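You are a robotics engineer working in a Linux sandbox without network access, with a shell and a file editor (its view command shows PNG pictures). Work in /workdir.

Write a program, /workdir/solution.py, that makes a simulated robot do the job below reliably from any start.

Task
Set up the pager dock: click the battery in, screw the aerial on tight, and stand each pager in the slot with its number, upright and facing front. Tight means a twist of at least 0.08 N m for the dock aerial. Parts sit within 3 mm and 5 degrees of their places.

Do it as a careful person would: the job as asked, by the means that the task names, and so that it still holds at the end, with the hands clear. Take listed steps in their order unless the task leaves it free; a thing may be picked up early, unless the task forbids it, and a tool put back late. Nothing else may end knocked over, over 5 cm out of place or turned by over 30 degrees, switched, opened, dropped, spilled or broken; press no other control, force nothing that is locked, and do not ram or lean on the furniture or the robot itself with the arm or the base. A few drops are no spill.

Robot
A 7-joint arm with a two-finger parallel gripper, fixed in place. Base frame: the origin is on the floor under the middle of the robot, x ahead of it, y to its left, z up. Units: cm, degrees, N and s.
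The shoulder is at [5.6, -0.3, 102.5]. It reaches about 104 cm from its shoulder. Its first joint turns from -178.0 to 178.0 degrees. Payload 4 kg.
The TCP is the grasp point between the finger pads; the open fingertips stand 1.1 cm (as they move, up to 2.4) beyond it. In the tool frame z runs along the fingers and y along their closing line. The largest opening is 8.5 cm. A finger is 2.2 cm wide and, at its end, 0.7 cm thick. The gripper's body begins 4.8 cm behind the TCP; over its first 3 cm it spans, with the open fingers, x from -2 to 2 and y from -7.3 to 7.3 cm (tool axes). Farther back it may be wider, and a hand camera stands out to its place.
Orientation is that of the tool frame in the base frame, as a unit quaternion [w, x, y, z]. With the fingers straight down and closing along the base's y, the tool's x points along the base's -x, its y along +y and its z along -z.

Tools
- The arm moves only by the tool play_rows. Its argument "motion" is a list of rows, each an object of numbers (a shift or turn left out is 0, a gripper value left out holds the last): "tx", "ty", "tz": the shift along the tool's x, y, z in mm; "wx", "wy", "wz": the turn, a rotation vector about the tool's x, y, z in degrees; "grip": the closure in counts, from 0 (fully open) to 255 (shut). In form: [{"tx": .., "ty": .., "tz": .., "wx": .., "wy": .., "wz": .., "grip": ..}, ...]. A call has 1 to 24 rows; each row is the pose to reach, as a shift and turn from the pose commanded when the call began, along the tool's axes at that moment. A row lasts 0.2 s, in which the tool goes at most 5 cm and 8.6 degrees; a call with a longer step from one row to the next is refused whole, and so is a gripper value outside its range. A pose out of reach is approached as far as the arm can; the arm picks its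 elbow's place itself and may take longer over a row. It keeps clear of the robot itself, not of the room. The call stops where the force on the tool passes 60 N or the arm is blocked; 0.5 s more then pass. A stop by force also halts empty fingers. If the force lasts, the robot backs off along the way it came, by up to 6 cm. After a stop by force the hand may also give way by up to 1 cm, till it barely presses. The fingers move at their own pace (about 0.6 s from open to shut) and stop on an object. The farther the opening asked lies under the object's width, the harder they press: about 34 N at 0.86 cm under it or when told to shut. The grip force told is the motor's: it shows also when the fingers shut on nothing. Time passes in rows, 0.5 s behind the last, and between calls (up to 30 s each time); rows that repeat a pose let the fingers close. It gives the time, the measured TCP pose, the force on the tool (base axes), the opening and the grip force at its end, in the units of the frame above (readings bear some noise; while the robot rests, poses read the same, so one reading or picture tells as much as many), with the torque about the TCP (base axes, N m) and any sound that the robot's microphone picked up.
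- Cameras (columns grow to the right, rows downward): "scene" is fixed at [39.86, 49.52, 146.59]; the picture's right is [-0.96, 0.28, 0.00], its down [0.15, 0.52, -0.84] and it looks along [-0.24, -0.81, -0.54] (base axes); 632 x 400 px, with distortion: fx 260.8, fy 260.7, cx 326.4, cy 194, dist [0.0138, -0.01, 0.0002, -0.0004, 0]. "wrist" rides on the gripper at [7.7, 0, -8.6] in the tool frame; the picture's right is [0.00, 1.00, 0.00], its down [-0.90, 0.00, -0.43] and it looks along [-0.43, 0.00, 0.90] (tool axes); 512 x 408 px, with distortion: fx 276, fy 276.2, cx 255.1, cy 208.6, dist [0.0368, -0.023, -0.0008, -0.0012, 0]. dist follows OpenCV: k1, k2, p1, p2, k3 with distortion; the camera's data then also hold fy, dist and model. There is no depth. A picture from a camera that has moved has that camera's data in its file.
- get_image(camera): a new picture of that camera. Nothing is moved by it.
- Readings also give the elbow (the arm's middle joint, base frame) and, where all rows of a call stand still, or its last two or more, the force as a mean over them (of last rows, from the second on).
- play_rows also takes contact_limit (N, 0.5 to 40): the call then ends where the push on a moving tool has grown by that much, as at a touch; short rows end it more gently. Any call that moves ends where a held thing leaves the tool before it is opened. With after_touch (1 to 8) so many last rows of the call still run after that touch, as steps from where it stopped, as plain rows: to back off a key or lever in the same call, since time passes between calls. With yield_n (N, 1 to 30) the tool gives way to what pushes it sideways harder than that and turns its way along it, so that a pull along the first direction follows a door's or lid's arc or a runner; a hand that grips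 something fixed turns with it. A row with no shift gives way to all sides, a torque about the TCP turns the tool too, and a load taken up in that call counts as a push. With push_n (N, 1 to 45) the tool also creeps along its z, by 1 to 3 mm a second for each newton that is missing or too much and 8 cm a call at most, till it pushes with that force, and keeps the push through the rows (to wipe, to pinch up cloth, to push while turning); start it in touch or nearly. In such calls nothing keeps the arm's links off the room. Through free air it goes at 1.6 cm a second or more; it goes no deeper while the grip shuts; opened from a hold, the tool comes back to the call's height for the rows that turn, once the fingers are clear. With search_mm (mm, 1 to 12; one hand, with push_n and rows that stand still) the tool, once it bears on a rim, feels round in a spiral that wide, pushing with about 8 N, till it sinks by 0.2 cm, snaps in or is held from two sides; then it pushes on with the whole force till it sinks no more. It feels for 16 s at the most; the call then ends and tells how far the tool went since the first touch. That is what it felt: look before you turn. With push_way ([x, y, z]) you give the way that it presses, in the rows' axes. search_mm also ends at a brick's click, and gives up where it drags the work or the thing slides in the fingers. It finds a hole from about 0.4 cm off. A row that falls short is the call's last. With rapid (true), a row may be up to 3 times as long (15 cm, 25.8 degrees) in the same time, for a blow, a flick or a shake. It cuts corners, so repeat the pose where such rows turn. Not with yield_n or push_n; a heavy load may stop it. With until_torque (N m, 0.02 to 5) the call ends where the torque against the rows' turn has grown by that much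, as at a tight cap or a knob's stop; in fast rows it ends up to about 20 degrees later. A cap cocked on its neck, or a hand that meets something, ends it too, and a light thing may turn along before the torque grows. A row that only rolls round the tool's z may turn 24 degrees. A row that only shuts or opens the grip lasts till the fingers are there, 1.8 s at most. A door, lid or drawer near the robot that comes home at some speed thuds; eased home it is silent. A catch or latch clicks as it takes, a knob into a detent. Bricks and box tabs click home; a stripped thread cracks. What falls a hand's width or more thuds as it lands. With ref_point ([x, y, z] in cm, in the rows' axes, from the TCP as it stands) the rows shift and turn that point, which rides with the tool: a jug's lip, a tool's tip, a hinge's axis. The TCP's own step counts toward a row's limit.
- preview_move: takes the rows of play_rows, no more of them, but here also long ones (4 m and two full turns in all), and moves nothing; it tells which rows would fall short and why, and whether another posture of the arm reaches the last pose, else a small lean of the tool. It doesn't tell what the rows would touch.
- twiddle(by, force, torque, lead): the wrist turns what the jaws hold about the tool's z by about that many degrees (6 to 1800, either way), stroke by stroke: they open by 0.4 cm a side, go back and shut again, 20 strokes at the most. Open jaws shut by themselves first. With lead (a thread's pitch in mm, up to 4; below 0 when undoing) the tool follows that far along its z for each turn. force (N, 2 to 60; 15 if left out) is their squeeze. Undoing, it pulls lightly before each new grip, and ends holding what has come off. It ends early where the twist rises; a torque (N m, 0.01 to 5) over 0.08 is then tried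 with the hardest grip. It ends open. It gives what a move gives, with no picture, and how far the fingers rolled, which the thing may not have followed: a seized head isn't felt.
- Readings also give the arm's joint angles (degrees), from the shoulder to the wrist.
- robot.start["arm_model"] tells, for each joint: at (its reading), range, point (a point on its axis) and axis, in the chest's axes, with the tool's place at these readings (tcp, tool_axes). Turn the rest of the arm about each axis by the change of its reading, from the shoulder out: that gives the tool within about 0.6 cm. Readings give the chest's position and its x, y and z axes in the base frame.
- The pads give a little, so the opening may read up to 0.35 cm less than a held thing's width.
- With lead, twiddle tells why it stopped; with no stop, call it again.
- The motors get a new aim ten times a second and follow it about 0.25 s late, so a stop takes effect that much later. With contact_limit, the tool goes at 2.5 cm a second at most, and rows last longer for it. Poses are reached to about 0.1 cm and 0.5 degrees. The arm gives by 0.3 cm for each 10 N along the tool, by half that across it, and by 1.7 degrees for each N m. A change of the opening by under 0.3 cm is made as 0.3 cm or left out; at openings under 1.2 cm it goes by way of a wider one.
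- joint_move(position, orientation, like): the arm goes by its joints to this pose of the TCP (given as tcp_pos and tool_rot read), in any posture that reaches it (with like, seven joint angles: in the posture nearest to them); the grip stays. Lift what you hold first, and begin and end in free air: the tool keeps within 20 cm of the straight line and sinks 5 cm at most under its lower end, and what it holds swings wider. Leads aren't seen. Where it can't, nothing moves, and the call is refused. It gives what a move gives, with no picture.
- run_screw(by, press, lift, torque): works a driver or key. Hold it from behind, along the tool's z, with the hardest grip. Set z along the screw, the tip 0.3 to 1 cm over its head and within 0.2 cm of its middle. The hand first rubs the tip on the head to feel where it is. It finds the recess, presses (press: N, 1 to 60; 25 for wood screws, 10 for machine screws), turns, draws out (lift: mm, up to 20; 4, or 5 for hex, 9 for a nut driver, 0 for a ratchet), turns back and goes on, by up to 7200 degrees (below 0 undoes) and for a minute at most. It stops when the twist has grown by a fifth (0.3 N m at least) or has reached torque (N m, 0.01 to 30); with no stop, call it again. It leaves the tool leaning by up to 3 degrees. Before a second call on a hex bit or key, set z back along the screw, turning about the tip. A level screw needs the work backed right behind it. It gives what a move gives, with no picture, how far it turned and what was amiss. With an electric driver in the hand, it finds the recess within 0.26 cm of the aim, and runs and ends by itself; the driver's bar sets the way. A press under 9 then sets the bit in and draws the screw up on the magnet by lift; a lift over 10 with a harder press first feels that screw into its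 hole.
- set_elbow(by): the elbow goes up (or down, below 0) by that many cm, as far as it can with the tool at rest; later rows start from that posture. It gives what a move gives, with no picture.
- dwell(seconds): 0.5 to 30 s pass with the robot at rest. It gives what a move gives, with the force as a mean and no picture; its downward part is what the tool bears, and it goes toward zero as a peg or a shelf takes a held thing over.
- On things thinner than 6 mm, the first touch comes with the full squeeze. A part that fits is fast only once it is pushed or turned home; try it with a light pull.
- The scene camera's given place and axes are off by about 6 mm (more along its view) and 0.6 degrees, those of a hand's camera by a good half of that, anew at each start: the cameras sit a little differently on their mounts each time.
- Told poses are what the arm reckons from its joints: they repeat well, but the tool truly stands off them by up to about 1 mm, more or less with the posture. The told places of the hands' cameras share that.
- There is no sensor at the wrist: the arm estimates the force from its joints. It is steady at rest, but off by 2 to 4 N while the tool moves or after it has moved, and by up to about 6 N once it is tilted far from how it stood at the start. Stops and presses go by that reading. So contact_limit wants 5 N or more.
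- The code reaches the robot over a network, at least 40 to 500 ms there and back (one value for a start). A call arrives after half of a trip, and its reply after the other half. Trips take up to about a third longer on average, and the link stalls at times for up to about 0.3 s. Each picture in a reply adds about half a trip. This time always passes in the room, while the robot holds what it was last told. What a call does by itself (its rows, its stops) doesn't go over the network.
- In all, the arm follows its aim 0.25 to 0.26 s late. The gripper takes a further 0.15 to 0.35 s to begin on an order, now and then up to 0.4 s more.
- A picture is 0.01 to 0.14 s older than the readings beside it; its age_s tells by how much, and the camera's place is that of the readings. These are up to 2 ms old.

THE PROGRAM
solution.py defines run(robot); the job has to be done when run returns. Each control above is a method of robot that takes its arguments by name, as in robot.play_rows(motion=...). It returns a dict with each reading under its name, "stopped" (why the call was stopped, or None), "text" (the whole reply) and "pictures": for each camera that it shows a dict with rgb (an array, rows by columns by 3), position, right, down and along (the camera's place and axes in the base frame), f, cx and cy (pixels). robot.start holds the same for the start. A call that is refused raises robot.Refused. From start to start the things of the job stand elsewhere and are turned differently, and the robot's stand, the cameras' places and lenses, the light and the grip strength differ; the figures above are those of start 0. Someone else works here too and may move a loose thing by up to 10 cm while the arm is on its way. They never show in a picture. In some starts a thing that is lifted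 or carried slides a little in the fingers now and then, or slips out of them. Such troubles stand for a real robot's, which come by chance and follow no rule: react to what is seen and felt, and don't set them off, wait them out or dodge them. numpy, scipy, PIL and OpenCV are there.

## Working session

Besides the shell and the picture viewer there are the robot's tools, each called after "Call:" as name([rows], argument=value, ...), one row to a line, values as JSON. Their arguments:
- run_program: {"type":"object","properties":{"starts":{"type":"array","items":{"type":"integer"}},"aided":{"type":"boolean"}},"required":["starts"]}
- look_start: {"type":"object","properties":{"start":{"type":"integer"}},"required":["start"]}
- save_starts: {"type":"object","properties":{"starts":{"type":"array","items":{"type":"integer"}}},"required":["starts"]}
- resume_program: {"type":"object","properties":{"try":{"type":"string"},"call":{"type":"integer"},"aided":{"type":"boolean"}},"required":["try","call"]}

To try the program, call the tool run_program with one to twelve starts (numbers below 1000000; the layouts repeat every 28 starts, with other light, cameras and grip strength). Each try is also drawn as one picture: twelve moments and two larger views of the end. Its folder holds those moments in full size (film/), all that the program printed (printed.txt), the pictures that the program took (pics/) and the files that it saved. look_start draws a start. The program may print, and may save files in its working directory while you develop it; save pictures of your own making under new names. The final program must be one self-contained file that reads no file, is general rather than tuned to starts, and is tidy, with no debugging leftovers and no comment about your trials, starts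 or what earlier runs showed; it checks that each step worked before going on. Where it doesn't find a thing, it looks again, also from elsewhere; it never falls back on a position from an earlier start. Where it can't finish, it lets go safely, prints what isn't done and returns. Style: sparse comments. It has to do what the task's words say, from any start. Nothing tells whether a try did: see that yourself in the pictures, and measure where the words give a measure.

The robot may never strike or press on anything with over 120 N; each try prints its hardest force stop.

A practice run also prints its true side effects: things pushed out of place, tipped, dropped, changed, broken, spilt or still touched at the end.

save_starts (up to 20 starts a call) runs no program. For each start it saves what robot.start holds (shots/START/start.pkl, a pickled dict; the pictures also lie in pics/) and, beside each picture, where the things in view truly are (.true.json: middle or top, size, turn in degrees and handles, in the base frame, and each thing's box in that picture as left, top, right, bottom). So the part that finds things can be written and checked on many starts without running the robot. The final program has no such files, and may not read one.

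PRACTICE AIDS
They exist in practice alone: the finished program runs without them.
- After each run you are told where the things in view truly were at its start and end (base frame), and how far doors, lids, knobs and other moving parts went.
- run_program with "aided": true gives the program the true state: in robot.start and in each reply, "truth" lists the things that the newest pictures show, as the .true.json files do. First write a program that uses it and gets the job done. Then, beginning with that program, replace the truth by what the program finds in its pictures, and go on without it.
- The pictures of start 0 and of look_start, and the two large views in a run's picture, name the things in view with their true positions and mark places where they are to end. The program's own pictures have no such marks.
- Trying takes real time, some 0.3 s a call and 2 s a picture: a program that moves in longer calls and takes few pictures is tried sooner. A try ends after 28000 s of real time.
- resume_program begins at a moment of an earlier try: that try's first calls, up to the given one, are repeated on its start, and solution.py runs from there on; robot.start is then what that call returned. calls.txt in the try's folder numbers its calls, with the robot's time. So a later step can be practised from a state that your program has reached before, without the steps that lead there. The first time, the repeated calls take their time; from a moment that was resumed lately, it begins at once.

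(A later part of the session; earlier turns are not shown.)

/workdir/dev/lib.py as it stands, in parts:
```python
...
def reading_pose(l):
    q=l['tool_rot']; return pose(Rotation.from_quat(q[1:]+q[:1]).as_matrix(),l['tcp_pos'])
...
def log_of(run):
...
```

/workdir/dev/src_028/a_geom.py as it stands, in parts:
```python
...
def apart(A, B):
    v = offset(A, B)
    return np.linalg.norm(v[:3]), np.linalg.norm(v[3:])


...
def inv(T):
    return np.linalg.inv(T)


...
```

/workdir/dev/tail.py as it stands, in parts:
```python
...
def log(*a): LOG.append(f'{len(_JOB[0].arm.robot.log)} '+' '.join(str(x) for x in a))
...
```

Call:
run_program(starts=[318,319,320,321,322,323,346,310,338,300,301,302])

```text
start 318: the program ran to its end; ended at 921 s after 480 calls; force stops 0; side effects: none; picture: runs/028_start318/film.png
truly, at the start (base frame, cm): number six pager middle [33.4, 54.2, 91.6], turned -80.0 degrees; number three pager middle [31.5, 45.8, 91.6], turned -110.0 degrees; number eight pager middle [32.3, 34.0, 91.6], turned -79.0 degrees; number one pager middle [31.2, 26.2, 91.6], turned -92.0 degrees; number four pager middle [30.9, 17.3, 91.6], turned -88.0 degrees; number seven pager middle [30.6, 9.9, 91.6], turned -86.0 degrees; number two pager middle [47.5, 44.9, 91.6], turned -91.0 degrees; number five pager middle [48.9, 11.0, 91.6], turned -93.0 degrees; dock battery middle [67.7, 17.4, 92.0], turned 93.0 degrees; dock aerial middle [45.1, 53.2, 94.4], turned -96.0 degrees; microwave door middle [55.8, -20.4, 99.1], turned to 0.0 degrees (shut 0.0, open 100.0); pager dock middle [50.5, 29.0, 93.1], turned -90.0 degrees; rubber stamp middle [66.0, 33.0, 94.8], turned -90.0 degrees; lid middle [57.5, 45.0, 111.9],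 turned -90.0 degrees
truly, at the end (base frame, cm): number six pager middle [46.1, 25.4, 97.7], turned -90.0 degrees; number three pager middle [49.5, 32.5, 97.7], turned -90.0 degrees; number eight pager middle [52.9, 25.4, 97.7], turned -90.0 degrees; number one pager middle [42.7, 32.6, 97.7], turned -90.0 degrees; number four pager middle [52.9, 32.5, 97.7], turned -90.0 degrees; number seven pager middle [49.5, 25.4, 97.7], turned -90.0 degrees; number two pager middle [46.1, 32.6, 97.7], turned -90.0 degrees; number five pager middle [42.7, 25.4, 97.7], turned -90.0 degrees; dock battery middle [58.0, 31.9, 94.2], turned -90.0 degrees; dock aerial middle [58.2, 23.4, 97.0], turned -156.0 degrees; pager dock middle [50.5, 28.9, 93.1], turned -90.0 degrees; lid middle [57.5, 45.0, 111.9], turned -90.0 degrees; water bottle middle [57.5, 45.0, 101.5], turned -90.0 degrees; rubber stamp middle [66.0, 33.0, 94.8], turned -90.0 degrees; lid middle [57.7, 56.0, 102.5], turned -90.0 degrees; takeaway cup middle [57.5, 56.0, 96.5], turned -90.0 degrees
truly, parts that move: microwave door turns from 0 (shut) to 100 (open) degrees: 0 at the start, 0 to 0 on the way, 0 at the end; power slider slides from 0 (shut) to 12 (open) mm: 12 at the start, 12 to 12 on the way, 12 at the end; print key slides from 0 (shut) to 2 (open) mm: -0 at the start, -0 to -0 on the way, -0 at the end; paper lid turns from 0 (shut) to 100 (open) degrees: -0 at the start, -0 to -0 on the way, -0 at the end
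Trouble: the battery isn't in the fingers.
Trouble: the arm stopped in row 1: the held thing left the tool.
Trouble: the arm stopped in row 19: the held thing left the tool.
The dock is set up.
cpu 37

start 319: the program ran to its end; ended at 1006 s after 502 calls; force stops 0; side effects: none; picture: runs/028_start319/film.png
truly, at the start (base frame, cm): number six pager middle [55.6, -0.5, 91.6], turned -161.0 degrees; number three pager middle [45.4, -7.4, 91.6], turned -156.0 degrees; number eight pager middle [39.3, -12.4, 91.6], turned -130.0 degrees; number one pager middle [32.8, -18.0, 91.6], turned -136.0 degrees; number four pager middle [29.0, -25.2, 91.6], turned -134.0 degrees; number seven pager middle [23.3, -30.1, 91.6], turned -128.0 degrees; number two pager middle [55.0, -14.3, 91.6], turned -142.0 degrees; number five pager middle [32.6, -37.5, 91.6], turned -138.0 degrees; dock battery middle [40.9, -43.4, 92.0], turned -120.0 degrees; dock aerial middle [65.2, -11.0, 94.4], turned -153.0 degrees; pager dock middle [49.1, -29.3, 93.1], turned -135.0 degrees; microwave door middle [18.0, -68.0, 99.1], turned to 0.0 degrees (shut 0.0, open 100.0)
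truly, at the end (base frame, cm): number six pager middle [43.5, -28.7, 97.7], turned -135.0 degrees; number three pager middle [51.0, -26.1, 97.7], turned -135.0 degrees; number eight pager middle [48.3, -33.6, 97.7], turned -135.0 degrees; number one pager middle [46.2, -21.3, 97.7], turned -135.0 degrees; number four pager middle [53.4, -28.5, 97.7], turned -135.0 degrees; number seven pager middle [45.9, -31.2, 97.7], turned -135.0 degrees; number two pager middle [48.6, -23.7, 97.7], turned -135.0 degrees; number five pager middle [41.1, -26.4, 97.7], turned -135.0 degrees; dock battery middle [56.5, -32.5, 94.2], turned -135.0 degrees; dock aerial middle [50.7, -38.7, 97.0], turned -169.0 degrees; pager dock middle [49.1, -29.3, 93.1], turned -135.0 degrees; lid middle [65.4, -23.0, 111.9], turned -135.0 degrees; water bottle middle [65.4, -23.0, 101.5], turned -135.0 degrees; rubber stamp middle [62.9, -37.5, 94.8], turned -135.0 degrees; lid middle [73.3, -15.3, 102.5], turned -135.0 degrees; takeaway cup middle [73.2, -15.2, 96.5], turned -135.0 degrees
truly, parts that move: microwave door turns from 0 (shut) to 100 (open) degrees: 0 at the start, 0 to 0 on the way, 0 at the end; power slider slides from 0 (shut) to 12 (open) mm: 12 at the start, 12 to 12 on the way, 12 at the end; print key slides from 0 (shut) to 2 (open) mm: -0 at the start, -0 to -0 on the way, -0 at the end
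Trouble: the pager 3 isn't where it was.
Trouble: the pager 6 isn't in the fingers.
The dock is set up.
cpu 52

start 320: the program ran to its end; ended at 1086 s after 561 calls; force stops 0; side effects: none; picture: runs/028_start320/film.png
truly, at the start (base frame, cm): number six pager middle [56.0, -11.6, 91.6], turned -146.0 degrees; number three pager middle [39.9, -13.6, 91.6], turned -121.0 degrees; number eight pager middle [33.9, -18.0, 91.6], turned -136.0 degrees; number one pager middle [28.4, -25.6, 91.6], turned -147.0 degrees; number four pager middle [20.6, -30.3, 91.6], turned -129.0 degrees; number seven pager middle [16.2, -38.5, 91.6], turned -124.0 degrees; number two pager middle [50.4, -23.2, 91.6], turned -141.0 degrees; number five pager middle [26.5, -46.8, 91.6], turned -127.0 degrees; dock battery middle [40.0, -53.8, 92.0], turned 76.0 degrees; dock aerial middle [46.5, -11.2, 94.4], turned -146.0 degrees; pager dock middle [42.1, -36.4, 93.1], turned -135.0 degrees; lid middle [58.3, -30.0, 111.9], turned -135.0 degrees; water bottle middle [58.3, -30.0, 101.5], turned -135.0 degrees; rubber stamp middle [55.9, -44.5, 94.8], turned -135.0 degrees
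truly, at the end (base frame, cm): number six pager middle [36.4, -35.9, 97.7], turned -135.0 degrees; number three pager middle [43.9, -33.2, 97.7], turned -135.0 degrees; number eight pager middle [41.3, -40.7, 97.7], turned -135.0 degrees; number one pager middle [39.1, -28.4, 97.7], turned -135.0 degrees; number four pager middle [46.3, -35.6, 97.7], turned -135.0 degrees; number seven pager middle [38.8, -38.2, 97.7], turned -136.0 degrees; number two pager middle [41.5, -30.8, 97.7], turned -135.0 degrees; number five pager middle [34.0, -33.4, 97.7], turned -135.0 degrees; dock battery middle [49.5, -39.6, 94.2], turned -135.0 degrees; dock aerial middle [43.6, -45.8, 97.0], turned 139.0 degrees; lid middle [58.3, -30.0, 111.9], turned -135.0 degrees; pager dock middle [42.1, -36.4, 93.1], turned -135.0 degrees; water bottle middle [58.3, -30.0, 101.5], turned -135.0 degrees; lid middle [66.2, -22.4, 102.5], turned -135.0 degrees; rubber stamp middle [55.9, -44.5, 94.8], turned -135.0 degrees; takeaway cup middle [66.1, -22.3, 96.5], turned -135.0 degrees
truly, parts that move: microwave door turns from 0 (shut) to 100 (open) degrees: 0 at the start, 0 to 0 on the way, 0 at the end; power slider slides from 0 (shut) to 12 (open) mm: 12 at the start, 12 to 12 on the way, 12 at the end; print key slides from 0 (shut) to 2 (open) mm: -0 at the start, -0 to -0 on the way, -0 at the end; paper lid turns from 0 (shut) to 100 (open) degrees: -0 at the start, -0 to -0 on the way, -0 at the end
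Trouble: the arm stopped in row 10: the held thing left the tool.
Trouble: the pager 5 isn't where it was.
Trouble: the arm stopped in row 22: the held thing left the tool.
The dock is set up.
cpu 74

start 321: the program ran to its end; ended at 986 s after 473 calls; force stops 0; side effects: none; picture: runs/028_start321/film.png
truly, at the start (base frame, cm): number six pager middle [53.8, -5.5, 91.6], turned -119.0 degrees; number three pager middle [44.4, -13.3, 91.6], turned -131.0 degrees; number eight pager middle [38.8, -21.2, 91.6], turned -137.0 degrees; number one pager middle [34.9, -26.7, 91.6], turned -140.0 degrees; number four pager middle [29.3, -30.9, 91.6], turned -132.0 degrees; number seven pager middle [21.1, -37.0, 91.6], turned -140.0 degrees; number two pager middle [56.1, -23.2, 91.6], turned -125.0 degrees; number five pager middle [37.8, -47.6, 91.6], turned -113.0 degrees; dock battery middle [44.7, -55.4, 92.0], turned 23.0 degrees; dock aerial middle [59.2, -12.4, 94.4], turned -139.0 degrees; pager dock middle [49.2, -36.4, 93.1], turned -135.0 degrees; lid middle [65.4, -30.0, 111.9], turned -135.0 degrees; water bottle middle [65.4, -30.0, 101.5], turned -135.0 degrees
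truly, at the end (base frame, cm): number six pager middle [43.5, -35.8, 97.7], turned -135.0 degrees; number three pager middle [51.0, -33.1, 97.7], turned -135.0 degrees; number eight pager middle [48.3, -40.6, 97.7], turned -135.0 degrees; number one pager middle [46.2, -28.3, 97.7], turned -135.0 degrees; number four pager middle [53.4, -35.6, 97.7], turned -135.0 degrees; number seven pager middle [45.9, -38.2, 97.7], turned -135.0 degrees; number two pager middle [48.5, -30.7, 97.7], turned -134.0 degrees; number five pager middle [41.1, -33.4, 97.7], turned -135.0 degrees; dock battery middle [56.6, -39.6, 94.2], turned -135.0 degrees; dock aerial middle [50.7, -45.7, 97.0], turned 177.0 degrees; pager dock middle [49.1, -36.4, 93.1], turned -135.0 degrees; lid middle [65.4, -30.0, 111.9], turned -135.0 degrees; water bottle middle [65.4, -30.0, 101.5], turned -135.0 degrees; rubber stamp middle [62.9, -44.5, 94.8], turned -135.0 degrees; lid middle [73.3, -22.4, 102.5], turned -135.0 degrees; takeaway cup middle [73.2, -22.3, 96.5], turned -135.0 degrees
truly, parts that move: microwave door turns from 0 (shut) to 100 (open) degrees: 0 at the start, 0 to 0 on the way, 0 at the end; power slider slides from 0 (shut) to 12 (open) mm: 12 at the start, 12 to 12 on the way, 12 at the end; print key slides from 0 (shut) to 2 (open) mm: -0 at the start, -0 to -0 on the way, -0 at the end; paper lid turns from 0 (shut) to 100 (open) degrees: -0 at the start, -0 to -0 on the way, -0 at the end
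The dock is set up.
cpu 48

start 322: the program ran to its end; ended at 999 s after 440 calls; force stops 0; side effects: none; picture: runs/028_start322/film.png
truly, at the start (base frame, cm): number six pager middle [43.0, -38.3, 91.6], turned 167.0 degrees; number three pager middle [31.2, -35.7, 91.6], turned 176.0 degrees; number eight pager middle [24.3, -36.1, 91.6], turned 178.0 degrees; number one pager middle [17.0, -35.5, 91.6], turned -180.0 degrees; number four pager middle [10.1, -36.4, 91.6], turned 178.0 degrees; number seven pager middle [0.7, -36.8, 91.6], turned -169.0 degrees; number two pager middle [32.7, -48.1, 91.6], turned -171.0 degrees; number five pager middle [2.5, -53.9, 91.6], turned 172.0 degrees; dock battery middle [3.0, -63.0, 92.0], turned -174.0 degrees; dock aerial middle [44.6, -51.5, 91.8], turned 83.0 degrees; lid middle [35.0, -62.5, 111.9], turned 180.0 degrees; pager dock middle [19.0, -55.5, 93.1], turned 180.0 degrees; water bottle middle [35.0, -62.5, 101.5], turned 180.0 degrees
truly, at the end (base frame, cm): number six pager middle [15.4, -51.1, 97.7], turned -180.0 degrees; number three pager middle [22.6, -54.5, 97.7], turned -180.0 degrees; number eight pager middle [15.4, -57.9, 97.7], turned -180.0 degrees; number one pager middle [22.6, -47.7, 97.7], turned -180.0 degrees; number four pager middle [22.6, -57.9, 97.7], turned -180.0 degrees; number seven pager middle [15.4, -54.5, 97.7], turned -180.0 degrees; number two pager middle [22.6, -51.1, 97.7], turned -179.0 degrees; number five pager middle [15.4, -47.7, 97.7], turned -180.0 degrees; dock battery middle [22.0, -63.0, 94.2], turned -180.0 degrees; dock aerial middle [13.5, -63.2, 97.0], turned 18.0 degrees; lid middle [35.0, -62.5, 111.9],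 turned 180.0 degrees; pager dock middle [19.0, -55.5, 93.1], turned -180.0 degrees; water bottle middle [35.0, -62.5, 101.5], turned 180.0 degrees; rubber stamp middle [23.0, -71.0, 94.8], turned 180.0 degrees; lid middle [46.0, -62.7, 102.5], turned 180.0 degrees; takeaway cup middle [46.0, -62.5, 96.5], turned 180.0 degrees
truly, parts that move: power slider slides from 0 (shut) to 12 (open) mm: 12 at the start, 12 to 12 on the way, 12 at the end; print key slides from 0 (shut) to 2 (open) mm: -0 at the start, -0 to -0 on the way, -0 at the end; microwave door turns from 0 (shut) to 100 (open) degrees: 0 at the start, 0 to 0 on the way, 0 at the end; paper lid turns from 0 (shut) to 100 (open) degrees: -0 at the start, -0 to -0 on the way, -0 at the end
The dock is set up.
cpu 40

start 323: the program ran to its end; ended at 1041 s after 471 calls; force stops 0; side effects: none; picture: runs/028_start323/film.png
truly, at the start (base frame, cm): number six pager middle [63.6, -9.6, 91.6], turned -126.0 degrees; number three pager middle [46.5, -12.2, 91.6], turned -145.0 degrees; number eight pager middle [39.6, -19.6, 91.6], turned -152.0 degrees; number one pager middle [35.3, -26.1, 91.6], turned -132.0 degrees; number four pager middle [28.7, -32.2, 91.6], turned -136.0 degrees; number seven pager middle [22.2, -35.5, 91.6], turned -125.0 degrees; number two pager middle [54.0, -22.1, 91.6], turned -125.0 degrees; number five pager middle [32.3, -45.4, 91.6], turned -131.0 degrees; dock battery middle [38.0, -52.5, 92.0], turned -153.0 degrees; dock aerial middle [62.7, -17.7, 94.4], turned -163.0 degrees; lid middle [65.4, -30.0, 111.9], turned -135.0 degrees; pager dock middle [49.2, -36.4, 93.1], turned -135.0 degrees; water bottle middle [65.4,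 -30.0, 101.5], turned -135.0 degrees; lid middle [73.3, -22.4, 102.5], turned -135.0 degrees
truly, at the end (base frame, cm): number six pager middle [43.5, -35.8, 97.7], turned -135.0 degrees; number three pager middle [51.1, -33.1, 97.7], turned -135.0 degrees; number eight pager middle [48.4, -40.7, 97.7], turned -135.0 degrees; number one pager middle [46.2, -28.4, 97.7], turned -135.0 degrees; number four pager middle [53.4, -35.6, 97.7], turned -135.0 degrees; number seven pager middle [46.0, -38.2, 97.7], turned -135.0 degrees; number two pager middle [48.6, -30.7, 97.7], turned -135.0 degrees; number five pager middle [41.2, -33.5, 97.7], turned -135.0 degrees; dock battery middle [56.6, -39.6, 94.2], turned -135.0 degrees; dock aerial middle [50.8, -45.7, 97.0], turned 153.0 degrees; pager dock middle [49.2, -36.4, 93.1], turned -135.0 degrees; lid middle [65.4, -30.0, 111.9], turned -135.0 degrees; water bottle middle [65.4, -30.0, 101.5], turned -135.0 degrees; rubber stamp middle [62.9, -44.5, 94.8], turned -135.0 degrees; lid middle [73.3, -22.4, 102.5], turned -135.0 degrees; takeaway cup middle [73.2, -22.3, 96.5], turned -135.0 degrees
truly, parts that move: microwave door turns from 0 (shut) to 100 (open) degrees: 0 at the start, 0 to 0 on the way, 0 at the end; power slider slides from 0 (shut) to 12 (open) mm: 12 at the start, 12 to 12 on the way, 12 at the end; print key slides from 0 (shut) to 2 (open) mm: -0 at the start, -0 to -0 on the way, -0 at the end; paper lid turns from 0 (shut) to 100 (open) degrees: -0 at the start, -0 to -0 on the way, -0 at the end
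Trouble: the arm stopped in row 11: the held thing left the tool.
The dock is set up.
cpu 47

start 346: the program ran to its end; ended at 923 s after 449 calls; force stops 0; side effects: none; picture: runs/028_start346/film.png
truly, at the start (base frame, cm): number six pager middle [33.4, 54.2, 91.6], turned -80.0 degrees; number three pager middle [31.5, 45.8, 91.6], turned -110.0 degrees; number eight pager middle [32.3, 34.0, 91.6], turned -79.0 degrees; number one pager middle [31.2, 26.2, 91.6], turned -92.0 degrees; number four pager middle [30.9, 17.3, 91.6], turned -88.0 degrees; number seven pager middle [30.6, 9.9, 91.6], turned -86.0 degrees; number two pager middle [47.5, 44.9, 91.6], turned -91.0 degrees; number five pager middle [48.9, 11.0, 91.6], turned -93.0 degrees; dock battery middle [67.7, 17.4, 92.0], turned 93.0 degrees; dock aerial middle [45.1, 53.2, 94.4], turned -96.0 degrees; pager dock middle [50.5, 29.0, 93.1], turned -90.0 degrees; lid middle [57.5, 45.0, 111.9], turned -90.0 degrees; water bottle middle [57.5, 45.0, 101.5], turned -90.0 degrees
truly, at the end (base frame, cm): number six pager middle [46.2, 25.4, 97.7], turned -90.0 degrees; number three pager middle [49.6, 32.6, 97.7], turned -90.0 degrees; number eight pager middle [53.0, 25.4, 97.7], turned -90.0 degrees; number one pager middle [42.7, 32.6, 97.7], turned -90.0 degrees; number four pager middle [53.0, 32.6, 97.7], turned -90.0 degrees; number seven pager middle [49.5, 25.4, 97.7], turned -90.0 degrees; number two pager middle [46.2, 32.6, 97.7], turned -90.0 degrees; number five pager middle [42.7, 25.4, 97.7], turned -90.0 degrees; dock battery middle [58.0, 32.0, 94.2], turned -90.0 degrees; dock aerial middle [58.2, 23.5, 97.0], turned -156.0 degrees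; pager dock middle [50.5, 29.0, 93.1], turned -90.0 degrees; lid middle [57.5, 45.0, 111.9], turned -90.0 degrees; water bottle middle [57.5, 45.0, 101.5], turned -90.0 degrees; rubber stamp middle [66.0, 33.0, 94.8], turned -90.0 degrees; lid middle [57.7, 56.0, 102.5], turned -90.0 degrees; takeaway cup middle [57.5, 56.0, 96.5], turned -90.0 degrees
truly, parts that move: microwave door turns from 0 (shut) to 100 (open) degrees: 0 at the start, 0 to 0 on the way, 0 at the end; power slider slides from 0 (shut) to 12 (open) mm: 12 at the start, 12 to 12 on the way, 12 at the end; print key slides from 0 (shut) to 2 (open) mm: -0 at the start, -0 to -0 on the way, -0 at the end; paper lid turns from 0 (shut) to 100 (open) degrees: -0 at the start, -0 to -0 on the way, -0 at the end
Trouble: the arm stopped in row 5: the held thing left the tool.
The dock is set up.
cpu 36

start 310: the program ran to its end; ended at 934 s after 482 calls; force stops 0; side effects: none; picture: runs/028_start310/film.png
truly, at the start (base frame, cm): number six pager middle [36.7, -48.7, 91.6], turned 152.0 degrees; number three pager middle [25.0, -47.3, 91.6], turned 178.0 degrees; number eight pager middle [18.0, -47.3, 91.6], turned 179.0 degrees; number one pager middle [11.4, -45.9, 91.6], turned -175.0 degrees; number four pager middle [4.6, -48.9, 91.6], turned 178.0 degrees; number seven pager middle [-3.4, -48.6, 91.6], turned -167.0 degrees; number two pager middle [29.6, -61.4, 91.6], turned 175.0 degrees; number five pager middle [-3.3, -66.4, 91.6], turned 160.0 degrees; dock battery middle [-1.3, -78.2, 92.0], turned 150.0 degrees; dock aerial middle [36.6, -60.1, 94.4], turned -153.0 degrees
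truly, at the end (base frame, cm): number six pager middle [10.5, -60.5, 97.7], turned 178.0 degrees; number three pager middle [17.6, -64.2, 97.7], turned 178.0 degrees; number eight pager middle [10.3, -67.3, 97.7], turned 178.0 degrees; number one pager middle [17.9, -57.4, 97.7], turned 178.0 degrees; number four pager middle [17.5, -67.5, 97.7], turned 178.0 degrees; number seven pager middle [10.4, -63.9, 97.7], turned 178.0 degrees; number two pager middle [17.8, -60.8, 97.7], turned 178.0 degrees; number five pager middle [10.7, -57.1, 97.7], turned 178.0 degrees; dock battery middle [16.7, -72.6, 94.2], turned 178.0 degrees; dock aerial middle [8.2, -72.5, 97.0], turned -155.0 degrees; pager dock middle [14.0, -65.0, 93.1], turned 178.0 degrees; lid middle [30.0, -72.5, 111.9], turned 180.0 degrees; water bottle middle [30.0, -72.5, 101.5], turned 180.0 degrees; rubber stamp middle [18.0, -81.0, 94.8], turned 180.0 degrees; lid middle [41.0, -72.7, 102.5], turned 180.0 degrees; takeaway cup middle [41.0, -72.5, 96.5], turned 180.0 degrees
truly, parts that move: print key slides from 0 (shut) to 2 (open) mm: -0 at the start, -0 to -0 on the way, -0 at the end; power slider slides from 0 (shut) to 12 (open) mm: 12 at the start, 12 to 12 on the way, 12 at the end; microwave door turns from 0 (shut) to 100 (open) degrees: 0 at the start, 0 to 0 on the way, 0 at the end
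Trouble: the aerial isn't where it was.
Trouble: the pager 2 isn't where it was.
The dock is set up.
cpu 51

start 338: the program ran to its end; ended at 869 s after 473 calls; force stops 0; side effects: none; picture: runs/028_start338/film.png
truly, at the start (base frame, cm): number six pager middle [36.7, -48.7, 91.6], turned 152.0 degrees; number three pager middle [25.0, -47.3, 91.6], turned 178.0 degrees; number eight pager middle [18.0, -47.3, 91.6], turned 179.0 degrees; number one pager middle [11.4, -45.9, 91.6], turned -175.0 degrees; number four pager middle [4.6, -48.9, 91.6], turned 178.0 degrees; number seven pager middle [-3.3, -48.6, 91.6], turned -167.0 degrees; number two pager middle [29.6, -61.4, 91.6], turned 175.0 degrees; number five pager middle [-3.3, -66.4, 91.6], turned 160.0 degrees; dock battery middle [-1.2, -78.2, 92.0], turned 150.0 degrees; dock aerial middle [36.6, -60.1, 94.4], turned -153.0 degrees
truly, at the end (base frame, cm): number six pager middle [10.6, -60.5, 97.7], turned 178.0 degrees; number three pager middle [17.6, -64.2, 97.7], turned 178.0 degrees; number eight pager middle [10.3, -67.3, 97.7], turned 178.0 degrees; number one pager middle [17.9, -57.4, 97.7], turned 178.0 degrees; number four pager middle [17.4, -67.6, 97.7], turned 178.0 degrees; number seven pager middle [10.5, -63.9, 97.7], turned 178.0 degrees; number two pager middle [17.8, -60.7, 97.7], turned 178.0 degrees; number five pager middle [10.6, -57.1, 97.7], turned 178.0 degrees; dock battery middle [16.7, -72.6, 94.2], turned 177.0 degrees; dock aerial middle [8.2, -72.5, 97.0], turned -155.0 degrees; pager dock middle [14.0, -65.0, 93.1], turned 178.0 degrees; lid middle [30.0, -72.5, 111.9], turned 180.0 degrees; water bottle middle [30.0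, -72.5, 101.5], turned -180.0 degrees; rubber stamp middle [18.0, -81.0, 94.8], turned -180.0 degrees; lid middle [41.0, -72.6, 102.5], turned -180.0 degrees; takeaway cup middle [41.0, -72.5, 96.5], turned -180.0 degrees
truly, parts that move: power slider slides from 0 (shut) to 12 (open) mm: 12 at the start, 12 to 12 on the way, 12 at the end; print key slides from 0 (shut) to 2 (open) mm: -0 at the start, -0 to -0 on the way, -0 at the end; microwave door turns from 0 (shut) to 100 (open) degrees: 0 at the start, 0 to 0 on the way, 0 at the end; paper lid turns from 0 (shut) to 100 (open) degrees: -0 at the start, -0 to -0 on the way, -0 at the end
Trouble: the aerial isn't where it was.
The dock is set up.
cpu 41

start 300: the program ran to its end; ended at 935 s after 553 calls; force stops 0; side effects: none; picture: runs/028_start300/film.png
truly, at the start (base frame, cm): number six pager middle [57.2, -7.8, 91.6], turned -161.0 degrees; number three pager middle [46.1, -13.4, 91.6], turned -133.0 degrees; number eight pager middle [39.5, -19.8, 91.6], turned -132.0 degrees; number one pager middle [34.8, -26.0, 91.6], turned -135.0 degrees; number four pager middle [27.7, -29.5, 91.6], turned -135.0 degrees; number seven pager middle [21.7, -35.8, 91.6], turned -125.0 degrees; number two pager middle [57.1, -23.8, 91.6], turned -147.0 degrees; number five pager middle [39.7, -51.0, 91.6], turned -113.0 degrees; dock battery middle [56.1, -54.8, 92.0], turned 42.0 degrees; dock aerial middle [62.2, -16.3, 94.4], turned -153.0 degrees; pager dock middle [49.2, -36.4, 93.1], turned -135.0 degrees; lid middle [65.4, -30.0, 111.9], turned -135.0 degrees; water bottle middle [65.4, -30.0, 101.5], turned -135.0 degrees
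truly, at the end (base frame, cm): number six pager middle [43.6, -35.9, 97.7], turned -135.0 degrees; number three pager middle [51.0, -33.2, 97.7], turned -135.0 degrees; number eight pager middle [48.4, -40.6, 97.7], turned -135.0 degrees; number one pager middle [46.2, -28.3, 97.7], turned -135.0 degrees; number four pager middle [53.4, -35.5, 97.7], turned -135.0 degrees; number seven pager middle [46.0, -38.3, 97.7], turned -135.0 degrees; number two pager middle [48.6, -30.7, 97.7], turned -135.0 degrees; number five pager middle [41.2, -33.5, 97.7], turned -135.0 degrees; dock battery middle [56.6, -39.6, 94.2], turned -135.0 degrees; dock aerial middle [50.8, -45.7, 97.0], turned 162.0 degrees; pager dock middle [49.2, -36.4, 93.1], turned -135.0 degrees; lid middle [65.4, -30.0, 111.9], turned -135.0 degrees; water bottle middle [65.4, -30.0, 101.5], turned -135.0 degrees; rubber stamp middle [62.9, -44.5, 94.8], turned -135.0 degrees; lid middle [73.3, -22.4, 102.5], turned -135.0 degrees; takeaway cup middle [73.2, -22.3, 96.5], turned -135.0 degrees
truly, parts that move: microwave door turns from 0 (shut) to 100 (open) degrees: 0 at the start, 0 to 0 on the way, 0 at the end; power slider slides from 0 (shut) to 12 (open) mm: 12 at the start, 12 to 12 on the way, 12 at the end; print key slides from 0 (shut) to 2 (open) mm: -0 at the start, -0 to -0 on the way, -0 at the end; paper lid turns from 0 (shut) to 100 (open) degrees: -0 at the start, -0 to -0 on the way, -0 at the end; ink pad lid turns from 0 (shut) to 180 (open) degrees: 180 at the start, 180 to 180 on the way, 180 at the end
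Trouble: no way to the pager 1.
Trouble: no way to the pager 1.
The dock is set up.
cpu 60

start 301: the program ran to its end; ended at 914 s after 437 calls; force stops 0; side effects: none; picture: runs/028_start301/film.png
truly, at the start (base frame, cm): number six pager middle [58.6, -13.0, 91.6], turned -143.0 degrees; number three pager middle [53.2, -21.0, 91.6], turned -163.0 degrees; number eight pager middle [47.5, -27.1, 91.6], turned -135.0 degrees; number one pager middle [41.3, -32.3, 91.6], turned -144.0 degrees; number four pager middle [35.6, -37.8, 91.6], turned -132.0 degrees; number seven pager middle [30.3, -44.6, 91.6], turned -114.0 degrees; number two pager middle [62.6, -30.0, 91.6], turned -145.0 degrees; number five pager middle [38.9, -52.9, 91.6], turned -141.0 degrees; dock battery middle [49.8, -57.2, 92.0], turned -148.0 degrees; dock aerial middle [69.2, -23.1, 94.4], turned -114.0 degrees; lid middle [72.5, -37.1, 111.9], turned -135.0 degrees; pager dock middle [56.2, -43.5, 93.1], turned -135.0 degrees; water bottle middle [72.5, -37.1, 101.5], turned -135.0 degrees; lid middle [80.4, -29.4, 102.5], turned -135.0 degrees; takeaway cup middle [80.3, -29.3, 96.5], turned -135.0 degrees
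truly, at the end (base frame, cm): number six pager middle [50.3, -42.7, 97.7], turned -136.0 degrees; number three pager middle [57.9, -40.2, 97.7], turned -136.0 degrees; number eight pager middle [55.1, -47.6, 97.7], turned -136.0 degrees; number one pager middle [53.2, -35.3, 97.7], turned -136.0 degrees; number four pager middle [60.3, -42.6, 97.7], turned -136.0 degrees; number seven pager middle [52.7, -45.2, 97.7], turned -136.0 degrees; number two pager middle [55.6, -37.6, 97.7], turned -136.0 degrees; number five pager middle [48.0, -40.2, 97.7], turned -136.0 degrees; dock battery middle [63.4, -46.6, 94.2], turned -136.0 degrees; dock aerial middle [57.4, -52.7, 97.0], turned -130.0 degrees; pager dock middle [56.0, -43.3, 93.1], turned -136.0 degrees; lid middle [72.5, -37.1, 111.9], turned -135.0 degrees; water bottle middle [72.5, -37.1, 101.5], turned -135.0 degrees; rubber stamp middle [70.0, -51.6, 94.8], turned -135.0 degrees; lid middle [80.4, -29.4, 102.5], turned -135.0 degrees; takeaway cup middle [80.3, -29.3, 96.5], turned -135.0 degrees
truly, parts that move: power slider slides from 0 (shut) to 12 (open) mm: 12 at the start, 12 to 12 on the way, 12 at the end; print key slides from 0 (shut) to 2 (open) mm: -0 at the start, -0 to -0 on the way, -0 at the end; microwave door turns from 0 (shut) to 100 (open) degrees: 0 at the start, 0 to 0 on the way, 0 at the end
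The dock is set up.
cpu 35

start 302: the program ran to its end; ended at 960 s after 477 calls; force stops 0; side effects: none; picture: runs/028_start302/film.png
truly, at the start (base frame, cm): number six pager middle [51.6, -47.5, 91.6], turned -163.0 degrees; number three pager middle [36.5, -42.3, 91.6], turned -178.0 degrees; number eight pager middle [27.8, -41.7, 91.6], turned -173.0 degrees; number one pager middle [21.0, -42.6, 91.6], turned 178.0 degrees; number four pager middle [14.2, -41.0, 91.6], turned -178.0 degrees; number seven pager middle [6.3, -42.4, 91.6], turned -169.0 degrees; number two pager middle [37.5, -55.7, 91.6], turned -175.0 degrees; number five pager middle [6.6, -54.5, 91.6], turned 151.0 degrees; dock battery middle [10.5, -76.1, 92.0], turned 175.0 degrees; dock aerial middle [44.4, -48.1, 94.4], turned -179.0 degrees; pager dock middle [24.0, -60.5, 93.1], turned 180.0 degrees; lid middle [40.0, -67.5, 111.9], turned 180.0 degrees
truly, at the end (base frame, cm): number six pager middle [20.3, -56.0, 97.7], turned 180.0 degrees; number three pager middle [27.5, -59.5, 97.7], turned 180.0 degrees; number eight pager middle [20.3, -62.9, 97.7], turned 180.0 degrees; number one pager middle [27.6, -52.7, 97.7], turned 180.0 degrees; number four pager middle [27.5, -62.9, 97.7], turned 180.0 degrees; number seven pager middle [20.3, -59.5, 97.7], turned 180.0 degrees; number two pager middle [27.5, -56.1, 97.7], turned 180.0 degrees; number five pager middle [20.4, -52.7, 97.7], turned 180.0 degrees; dock battery middle [26.9, -68.0, 94.2], turned 179.0 degrees; dock aerial middle [18.4, -68.1, 97.0], turned 151.0 degrees; lid middle [40.0, -67.5, 111.9], turned 180.0 degrees; pager dock middle [23.9, -60.5, 93.1], turned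 180.0 degrees; water bottle middle [40.0, -67.5, 101.5], turned 180.0 degrees; rubber stamp middle [28.0, -76.0, 94.8], turned 180.0 degrees; lid middle [51.0, -67.7, 102.5], turned 180.0 degrees; takeaway cup middle [51.0, -67.5, 96.5], turned 180.0 degrees
truly, parts that move: microwave door turns from 0 (shut) to 100 (open) degrees: 0 at the start, 0 to 0 on the way, 0 at the end; power slider slides from 0 (shut) to 12 (open) mm: 12 at the start, 12 to 12 on the way, 12 at the end; print key slides from 0 (shut) to 2 (open) mm: -0 at the start, -0 to -0 on the way, -0 at the end; paper lid turns from 0 (shut) to 100 (open) degrees: -0 at the start, -0 to -0 on the way, -0 at the end
Trouble: the pager 3 isn't in the fingers.
The dock is set up.
cpu 37
```

```bash
cd /workdir; for d in runs/028*; do echo $d; grep -h "twists" $d/log.txt | cut -c1-260; done; for s in 310 338 301; do echo; grep -h "dock\|twists\|move" runs/028_start$s/log.txt | head -14| cut -c1-100; done; grep -h "dock\|twists\|move" runs/024_start114/log.txt | head -14| cut -c1-100
```

```text
runs/028_start300
231 twists [0.09 0.17 0.15 0.19 0.14 0.13] [-0.04  0.04  0.05 -0.01  0.04  0.1   0.01 -0.09  0.05 -0.04  0.03 -0.02 -0.02  0.01 -0.01  0.1   0.29  0.13]
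runs/028_start301
213 twists [-0.1  -0.14 -0.11 -0.1  -0.14 -0.17] [ 0.11  0.06  0.07  0.1   0.04  0.13  0.03  0.05  0.08  0.07  0.04 -0.    0.03  0.02  0.01  0.16  0.33  0.41]
runs/028_start302
225 twists [-0.09 -0.1  -0.07 -0.18 -0.17 -0.03] [-0.07 -0.   -0.01  0.04 -0.08 -0.05 -0.02 -0.05 -0.11  0.06  0.04  0.   -0.09 -0.02 -0.06  0.05  0.13  0.17  0.11  0.25]
runs/028_start310
237 twists [-0.17 -0.22 -0.21 -0.23 -0.17 -0.17] [ 0.09  0.13  0.08  0.08  0.14  0.07  0.07  0.02 -0.02  0.06 -0.    0.12  0.08  0.    0.06  0.05  0.23  0.19]
runs/028_start318
263 twists [-0.01  0.02 -0.04 -0.01 -0.02 -0.06] [-0.06 -0.04 -0.   -0.04 -0.07 -0.03 -0.   -0.    0.03 -0.04 -0.06 -0.03  0.   -0.01 -0.01  0.11  0.28  0.37]
runs/028_start319
214 twists [-0.12 -0.09 -0.23 -0.15 -0.12 -0.11] [-0.08 -0.04 -0.02  0.01 -0.02 -0.06  0.02 -0.   -0.12 -0.   -0.02  0.03  0.01 -0.1  -0.03  0.09  0.25  0.29]
runs/028_start320
214 twists [-0.01  0.08  0.01 -0.01 -0.04  0.01] [-0.04  0.   -0.05  0.   -0.03 -0.01  0.06 -0.05 -0.04  0.01  0.02 -0.03  0.06 -0.07 -0.02  0.17  0.39  0.33]
runs/028_start321
232 twists [0.09 0.11 0.13 0.09 0.13 0.24] [-0.03  0.    0.01  0.    0.01 -0.02  0.    0.09 -0.03 -0.02  0.03  0.02 -0.02 -0.   -0.14  0.17  0.24  0.27]
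runs/028_start322
232 twists [0.11 0.06 0.04 0.03 0.07 0.07] [-0.07 -0.05 -0.06 -0.03 -0.01 -0.04 -0.01 -0.06  0.06 -0.06 -0.   -0.09 -0.02 -0.1   0.04 -0.02  0.25  0.18]
runs/028_start323
223 twists [0.3  0.13 0.3  0.27 0.27 0.26] [ 0.02 -0.07  0.08 -0.01 -0.05 -0.03 -0.04 -0.05 -0.08 -0.08  0.02 -0.09  0.02 -0.04 -0.07  0.05  0.27  0.24]
runs/028_start338
249 twists [-0.06 -0.07 -0.2   0.04 -0.04  0.03] [ 0.17 -0.    0.09  0.08  0.15  0.09 -0.07  0.07  0.07  0.07 -0.    0.05  0.11  0.04  0.1   0.08  0.12  0.14  0.16  0.16]
runs/028_start346
215 twists [0.16 0.13 0.13 0.1  0.1  0.11] [-0.04 -0.05 -0.   -0.01 -0.04 -0.05 -0.    0.01 -0.02 -0.   -0.05 -0.   -0.04 -0.05  0.03  0.15  0.3   0.28]

36 move battery True [[0.0, 0.5, -0.8], [0.0, -0.5, 2.1]]
60 dock [-0.    0.02 -0.02] 0.73
60 move aerial True [[0.2, -0.4, -0.9], [-0.3, 0.6, 3.0]]
72 dock [ 0.01  0.07 -0.02] 0.83
78 move aerial True [[0.0, -0.5, -0.9], [0.0, 0.6, 3.0]]
99 dock [0.   0.03 0.1 ] 0.78
237 twists [-0.17 -0.22 -0.21 -0.23 -0.17 -0.17] [ 0.09  0.13  0.08  0.08  0.14  0.07  0.07  0.02 -0
240 dock [ 0.05 -0.53 -2.19] 0.68
240 move pager 4 True [[0.0, -0.4, -0.9], [0.0, 0.6, 1.9]]
261 dock [-0.02  0.01  0.07] 0.79
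261 move pager 8 False [[0.0, -0.3, -1.0], [0.0, -2.2, 1.9]]
278 move pager 8 True [[0.0, -0.7, -0.7], [0.0, 2.2, 1.8]]
298 dock [-0.04 -0.03 -0.03] 0.77
298 move pager 3 True [[0.0, -0.4, -0.9], [0.0, 0.6, 1.9]]

37 move battery True [[0.0, 0.5, -0.8], [0.0, -0.5, 2.1]]
61 dock [0.01 0.04 0.05] 0.75
61 move aerial True [[0.2, -0.4, -0.9], [-0.3, 0.6, 3.0]]
72 dock [0.01 0.02 0.03] 0.85
78 move aerial True [[0.0, -0.5, -0.9], [0.0, 0.6, 3.0]]
99 dock [-0.01  0.01  0.05] 0.78
249 twists [-0.06 -0.07 -0.2   0.04 -0.04  0.03] [ 0.17 -0.    0.09  0.08  0.15  0.09 -0.07  0.07  0
252 dock [ 0.06 -0.54 -2.25] 0.62
252 move pager 4 True [[0.0, -0.4, -0.9], [0.0, 0.6, 1.9]]
273 dock [-0.06  0.05  0.  ] 0.73
273 move pager 8 False [[0.0, -0.3, -1.0], [0.0, -2.2, 1.9]]
290 move pager 8 True [[0.0, -0.7, -0.7], [0.0, 2.2, 1.8]]
311 dock [-0.06 -0.01 -0.09] 0.72
311 move pager 3 True [[0.0, -0.4, -0.9], [0.0, 0.6, 1.9]]

30 move battery True [[0.0, 0.4, -0.9], [0.0, -0.3, 2.1]]
53 dock [-0.02  0.07  0.08] 0.73
53 move aerial True [[0.4, -0.3, -0.9], [-0.6, 0.3, 3.0]]
75 dock [0.01 0.03 0.09] 0.81
213 twists [-0.1  -0.14 -0.11 -0.1  -0.14 -0.17] [ 0.11  0.06  0.07  0.1   0.04  0.13  0.03  0.05  0
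216 dock [ 0.05 -0.24 -1.16] 0.59
216 move pager 4 True [[0.0, -0.4, -0.9], [0.0, 1.9, 1.9]]
237 dock [-0.04 -0.03  0.08] 0.71
237 move pager 8 True [[0.0, -0.4, -0.9], [0.0, 0.6, 1.9]]
261 dock [-0.02  0.01  0.01] 0.77
261 move pager 3 True [[0.0, -0.4, -0.9], [0.0, 1.9, 1.9]]
282 dock [-0.05 -0.05  0.01] 0.75
282 move pager 7 True [[0.0, -0.4, -0.9], [0.0, 1.9, 1.9]]
304 dock [0.01 0.02 0.06] 0.83
30 move battery True [[0.0, 0.5, -0.8], [0.0, -0.5, 2.1]]
53 dock [-0.02  0.04  0.03] 0.76
53 move aerial True [[0.2, -0.4, -0.9], [-0.3, 0.6, 3.0]]
72 dock [-0.01 -0.02  0.06] 0.8
255 dock [ 0.02 -0.19 -0.7 ] 0.78
258 dock [ 0.02 -0.04 -0.13] 0.75
420 twists [0.11 0.18 0.12 0.21 0.17 0.12 0.24 0.2  0.16 0.04 0.15 0.08 0.12 0.09 0.09 0.05 0.08 0.1
423 dock [ 0.01 -0.11 -0.56] 0.72
423 move pager 4 True [[0.0, -0.4, -0.9], [0.0, 0.6, 1.9]]
444 dock [-0.08 -0.05 -0.28] 0.76
444 move pager 8 False [[0.0, 0.0, -1.0], [0.0, 0.0, 1.7]]
461 move pager 8 True [[0.0, -0.4, -0.9], [0.0, 1.9, 1.9]]
482 dock [-0.04  0.01 -0.16] 0.8
482 move pager 3 True [[0.0, -0.4, -0.9], [0.0, 0.6, 1.9]]
```

```bash
cd /workdir; grep -n -B6 -A10 "TROUBLE" runs/028_start300/log.txt | cut -c1-160; cat dev/show.py
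```

```text
84-400 move pager 1 False [[0.0, 0.0, -1.0], [0.0, 0.0, 1.7]]
85-403 sight [0.01 0.02 0.08] 1.0
86-405 sight [0.05 0.02 0.04] 1.0
87-409 hold [ 0.02 -0.04  0.05 -0.11 -0.03  0.04] 1.0 1.6
88-412 hold [ 0.02 -0.04  0.06 -0.2   0.03  0.04] 1.0 1.7
89-416 move pager 1 True [[0.0, -0.8, -0.6], [0.0, 2.4, 1.6]]
90:442 TROUBLE no way to the pager 1
91-446 dock [-0.05  0.04 -0.01] 0.79
92-452 move pager 1 True [[0.0, -0.6, -0.8], [0.0, 2.1, 1.9]]
93:479 TROUBLE no way to the pager 1
94-483 dock [-0.01  0.   -0.08] 0.77
95-489 move pager 1 True [[0.0, -0.6, -0.8], [0.0, 2.1, 1.9]]
96-493 sight [-0.09 -0.17  0.04] 1.0
97-495 sight [ 0.03 -0.01 -0.  ] 1.0
98-499 hold [ 0.   -0.11  0.04 -0.28  0.06 -0.05] 0.87 1.5
99-502 hold [ 0.01 -0.1   0.05 -0.37 -0.05 -0.02] 0.84 1.5
100-505 touch (0, 0) 0.01
101-505 in 0.01
102-511 dock [ 0.05 -0.02 -0.01] 0.67
103-511 seat pager 1 [-0.01  0.1  -0.22 -0.26  0.   -0.  ] 0.92
exec(open('/workdir/dev/lib.py').read())
st,L=log_of(sys.argv[1]); a,b=(int(x) for x in sys.argv[2:4]) if len(sys.argv)>3 else (1,9999)
D=None
for e in L:
    if e[4] and e[4]['dock'] is not None: D=e[4]['dock']
for k,(n,arg,r,stack,s) in enumerate(L,1):
    if not a<=k<=b: continue
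    if 'refused' in r: print(k,n,'REFUSED',r['refused'][:100]); continue
    tag='/'.join(stack[1:][-3:])
    if 'tcp_pos' in r:
        T=inv(D)@reading_pose(r); opt={x:y for x,y in arg.items() if x not in('motion','position','orientation','like')}
        extra=[l[:60] for l in r['text'].split('\n') if l.startswith(('heard','stopped','row'))]
        print(k,f"{r['t']:.0f}s",tag,n[:5],len(arg.get('motion',[])),*opt.values(),'p',*np.round(T[:3,3],2),'F',*np.round(np.array(r['wrist_force'])@D[:3,:3],1),'Mz',r['torque'][2],'w',r['width'],*(['q',*np.int32(r['joint angles'])] if len(sys.argv)>4 else []),*extra)
    elif n=='preview_move':
        if r.get('would fall short'): print(k,'preview',r['text'][:150])
    else: print(k,tag,os.path.basename(next(iter(r['pictures'].values()))['file']))
```

```bash
cd /workdir; cat > dev/drift.py <<'E'
exec(open('/workdir/dev/lib.py').read())
for d in sorted(x for a in sys.argv[1:] for x in glob.glob(f'/workdir/runs/{a}*/log.pkl')):
    run=d.split('/')[3]; st,L=log_of(run); D=None; A=[];B=[]
    for k,(n,a,r,stack,s) in enumerate(L):
        if s and s['dock'] is not None and not A: D=s['dock']
        if stack[-2:]==['tighten','steer'] and 'grip' not in a['motion'][0] and len(a['motion'])>6: A.append(inv(D)@reading_pose(r))
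        if stack[-2:]==['tighten','steer'] and a['motion'][0].get('grip',255)<255: B.append(inv(D)@reading_pose(r))
    if not A: continue
    A=np.array(A); B=np.array(B[1:])
    print(run[-8:],'after return x',(A[::3,0,3]-A[0,0,3]).round(2),'y',(A[::3,1,3]-A[0,1,3]).round(2),'turn',round(apart(A[0],A[-1])[1],1))
    if len(sys.argv)==2 and 'start' in sys.argv[1]:
        print(A[:,:3,3].T.round(2)); print(B[:,:3,3].T.round(2))
E
python dev/drift.py 028; python dev/drift.py 028_start310; python dev/show.py 028_start310 99 125 q
```

```text
start300 after return x [ 0.   -0.06 -0.04 -0.04 -0.05 -0.04 -0.08 -0.07] y [0.   0.02 0.08 0.06 0.06 0.13 0.07 0.07] turn 0.3
start301 after return x [ 0.   -0.01  0.08  0.05 -0.01  0.04 -0.01  0.08] y [ 0.   -0.08 -0.08 -0.09 -0.16 -0.23 -0.26 -0.28] turn 0.5
start302 after return x [ 0.   -0.04 -0.01  0.09  0.1   0.09  0.1   0.16  0.13] y [ 0.    0.01 -0.03 -0.11 -0.19 -0.18 -0.23 -0.29 -0.34] turn 0.5
start310 after return x [0.   0.01 0.2  0.05 0.07 0.12 0.19 0.11] y [ 0.   -0.1  -0.01 -0.17 -0.18 -0.3  -0.3  -0.35] turn 0.2
start318 after return x [ 0.   -0.04 -0.03  0.02  0.04  0.02  0.03 -0.  ] y [ 0.    0.01  0.04  0.03 -0.03  0.03 -0.02  0.04] turn 0.3
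start319 after return x [0.   0.06 0.01 0.06 0.07 0.04 0.09 0.04] y [ 0.   -0.01 -0.   -0.03 -0.04  0.01  0.01 -0.01] turn 0.1
start320 after return x [ 0.    0.01 -0.01  0.02 -0.03  0.    0.05  0.01] y [ 0.   -0.03 -0.02 -0.02 -0.01 -0.06 -0.04 -0.07] turn 0.4
start321 after return x [ 0.   -0.01 -0.12 -0.12 -0.07 -0.14 -0.13 -0.16] y [0.   0.08 0.12 0.09 0.11 0.11 0.04 0.13] turn 0.2
start322 after return x [ 0.    0.05 -0.04  0.01 -0.02 -0.04  0.02 -0.01] y [ 0.   -0.02 -0.02  0.03  0.03 -0.05  0.07  0.01] turn 0.1
start323 after return x [ 0.    0.01  0.01 -0.01 -0.01 -0.06  0.04 -0.02] y [0.   0.06 0.07 0.05 0.06 0.07 0.13 0.04] turn 0.7
start338 after return x [ 0.    0.    0.02 -0.05 -0.11 -0.01 -0.04 -0.02  0.02] y [ 0.   -0.02 -0.1  -0.06 -0.14 -0.21 -0.26 -0.32 -0.33] turn 0.4
start346 after return x [ 0.   -0.03  0.04  0.02  0.05  0.02  0.11  0.06] y [0.   0.   0.06 0.01 0.05 0.08 0.06 0.05] turn 0.4
start310 after return x [0.   0.01 0.2  0.05 0.07 0.12 0.19 0.11] y [ 0.   -0.1  -0.01 -0.17 -0.18 -0.3  -0.3  -0.35] turn 0.2
[[5.87 5.94 5.93 5.88 5.99 6.06 6.07 5.94 5.96 5.92 5.98 5.93 5.94 5.95
  5.98 5.99 5.98 5.95 6.06 6.06 5.95 5.98 5.98]
 [7.31 7.35 7.27 7.21 7.18 7.24 7.3  7.15 7.19 7.14 7.2  7.12 7.13 7.05
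  7.1  7.01 7.07 7.06 7.01 6.98 6.99 6.96 6.93]
 [5.94 5.98 5.94 5.94 5.93 6.03 5.91 5.84 5.88 5.81 5.83 5.85 5.8  5.74
  5.73 5.66 5.76 5.68 5.65 5.57 5.61 5.57 5.55]]
[[5.15 5.01 5.03 5.3  5.04 5.38 5.41 5.43 5.39 5.45 5.41 5.45 5.45 5.51
  5.44 5.48 5.87 5.88]
 [7.23 7.19 7.15 7.18 7.1  7.13 7.12 7.13 7.06 7.05 7.02 7.01 7.   6.99
  6.94 6.93 6.98 6.98]
 [5.99 5.89 5.84 5.85 5.79 5.79 5.76 5.73 5.73 5.7  5.63 5.61 5.64 5.6
  5.53 5.52 5.59 5.58]]
99 dock_views/look_at/look 122_wrist.png
100 172s by_joints/follow/glide play_ 2 p 2.97 -6.7 16.92 F -1.4 0.2 -0.2 Mz -0.38 w 3.67 q -81 12 1 101 13 24 -18
101 176s <genexpr>/by_joints/swing_to joint 0 p 5.65 8.07 16.98 F -1.4 -1.1 -0.7 Mz -0.13 w 3.67 q -98 47 0 35 -23 78 53
102 177s by_joints/follow/glide play_ 2 p 5.75 8.04 12.97 F -1.6 -1.8 0.7 Mz -0.16 w 3.67 q -98 47 -1 43 -23 71 56
103 183s come_down/lower/glide play_ 24 8 p 5.63 8.0 6.94 F -0.9 -1.8 1.0 Mz -0.07 w 3.67 q -99 48 -2 51 -24 62 60
104 184s come_down/lower/glide play_ 4 8 p 5.66 8.02 5.92 F -2.8 -1.8 -0.7 Mz -0.19 w 3.67 q -99 49 -2 53 -24 61 61
105 185s fit_part/tighten/steer play_ 1 p 5.66 8.02 5.94 F -2.6 -1.8 -0.8 Mz -0.17 w 3.67 q -99 49 -2 53 -24 61 61
106 186s fit_part/tighten/steer play_ 1 p 5.66 8.02 5.94 F -2.6 -1.7 -0.8 Mz -0.14 w 3.2 q -99 49 -2 53 -24 61 61
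107 188s tighten/sweep_round/steer play_ 4 p 5.49 7.92 5.84 F -0.6 -1.7 -1.3 Mz -0.18 w 3.2 q -86 42 10 67 -23 44 30
108 190s tighten/sweep_round/steer play_ 4 p 5.11 7.86 5.92 F -0.1 -0.7 0.2 Mz -0.11 w 3.2 q -68 44 31 67 -18 44 -8
109 191s tighten/sweep_round/steer play_ 4 p 4.75 7.99 5.89 F -1.6 0.1 0.2 Mz -0.21 w 3.2 q -60 55 47 51 -16 63 -45
110 195s fit_part/tighten/steer play_ 13 p 5.59 8.07 5.94 F -1.1 -1.3 2.0 Mz -0.19 w 3.2 q -99 49 -3 52 -23 61 61
111 197s tighten/sweep_round/steer play_ 4 p 5.34 7.85 5.89 F -2.3 -0.7 -1.4 Mz -0.22 w 3.2 q -87 41 9 67 -22 43 30
112 198s tighten/sweep_round/steer play_ 4 p 4.97 7.86 5.98 F -0.2 1.2 0.4 Mz -0.22 w 3.2 q -68 44 31 67 -17 44 -9
113 200s tighten/sweep_round/steer play_ 4 p 4.8 7.98 5.9 F -1.0 1.2 0.3 Mz -0.21 w 3.2 q -60 54 46 51 -15 63 -45
114 204s fit_part/tighten/steer play_ 13 p 5.66 8.11 5.98 F -0.9 -0.8 -0.3 Mz -0.11 w 3.2 q -99 49 -2 52 -24 61 61
115 205s tighten/sweep_round/steer play_ 4 p 5.49 7.87 5.97 F -1.8 -0.6 -1.7 Mz -0.24 w 3.2 q -86 41 10 67 -23 44 31
116 207s tighten/sweep_round/steer play_ 4 p 5.09 7.86 5.95 F -1.4 -2.6 -0.2 Mz -0.16 w 3.2 q -68 44 32 67 -17 44 -9
117 208s tighten/sweep_round/steer play_ 4 p 4.74 7.97 5.96 F -0.4 0.9 -1.6 Mz -0.22 w 3.2 q -60 54 47 51 -16 63 -45
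118 212s fit_part/tighten/steer play_ 13 p 5.65 8.03 5.94 F -0.9 -1.5 -0.3 Mz -0.12 w 3.2 q -99 49 -3 52 -24 61 61
119 213s tighten/sweep_round/steer play_ 4 p 5.44 7.9 5.95 F -1.4 -2.4 -0.7 Mz -0.27 w 3.2 q -86 41 10 67 -22 43 30
120 215s tighten/sweep_round/steer play_ 4 p 5.07 7.85 5.88 F -1.1 -1.0 1.0 Mz -0.24 w 3.2 q -68 44 31 67 -17 44 -9
121 216s tighten/sweep_round/steer play_ 4 p 4.76 7.9 5.98 F 0.5 0.1 -1.2 Mz -0.17 w 3.2 q -60 54 46 51 -15 63 -45
122 220s fit_part/tighten/steer play_ 13 p 5.61 7.97 5.94 F -1.4 -1.1 -2.0 Mz -0.11 w 3.2 q -99 49 -2 52 -25 61 62
123 222s tighten/sweep_round/steer play_ 4 p 5.33 7.76 5.92 F -1.5 -0.4 -1.5 Mz -0.15 w 3.2 q -86 41 11 68 -23 43 30
124 224s tighten/sweep_round/steer play_ 4 p 5.15 7.76 5.96 F -0.9 -2.3 -1.7 Mz -0.11 w 3.2 q -68 44 32 67 -18 44 -8
125 225s tighten/sweep_round/steer play_ 4 p 4.8 7.9 6.05 F -1.0 -0.1 -1.4 Mz -0.24 w 3.2 q -60 54 47 51 -16 62 -44
```

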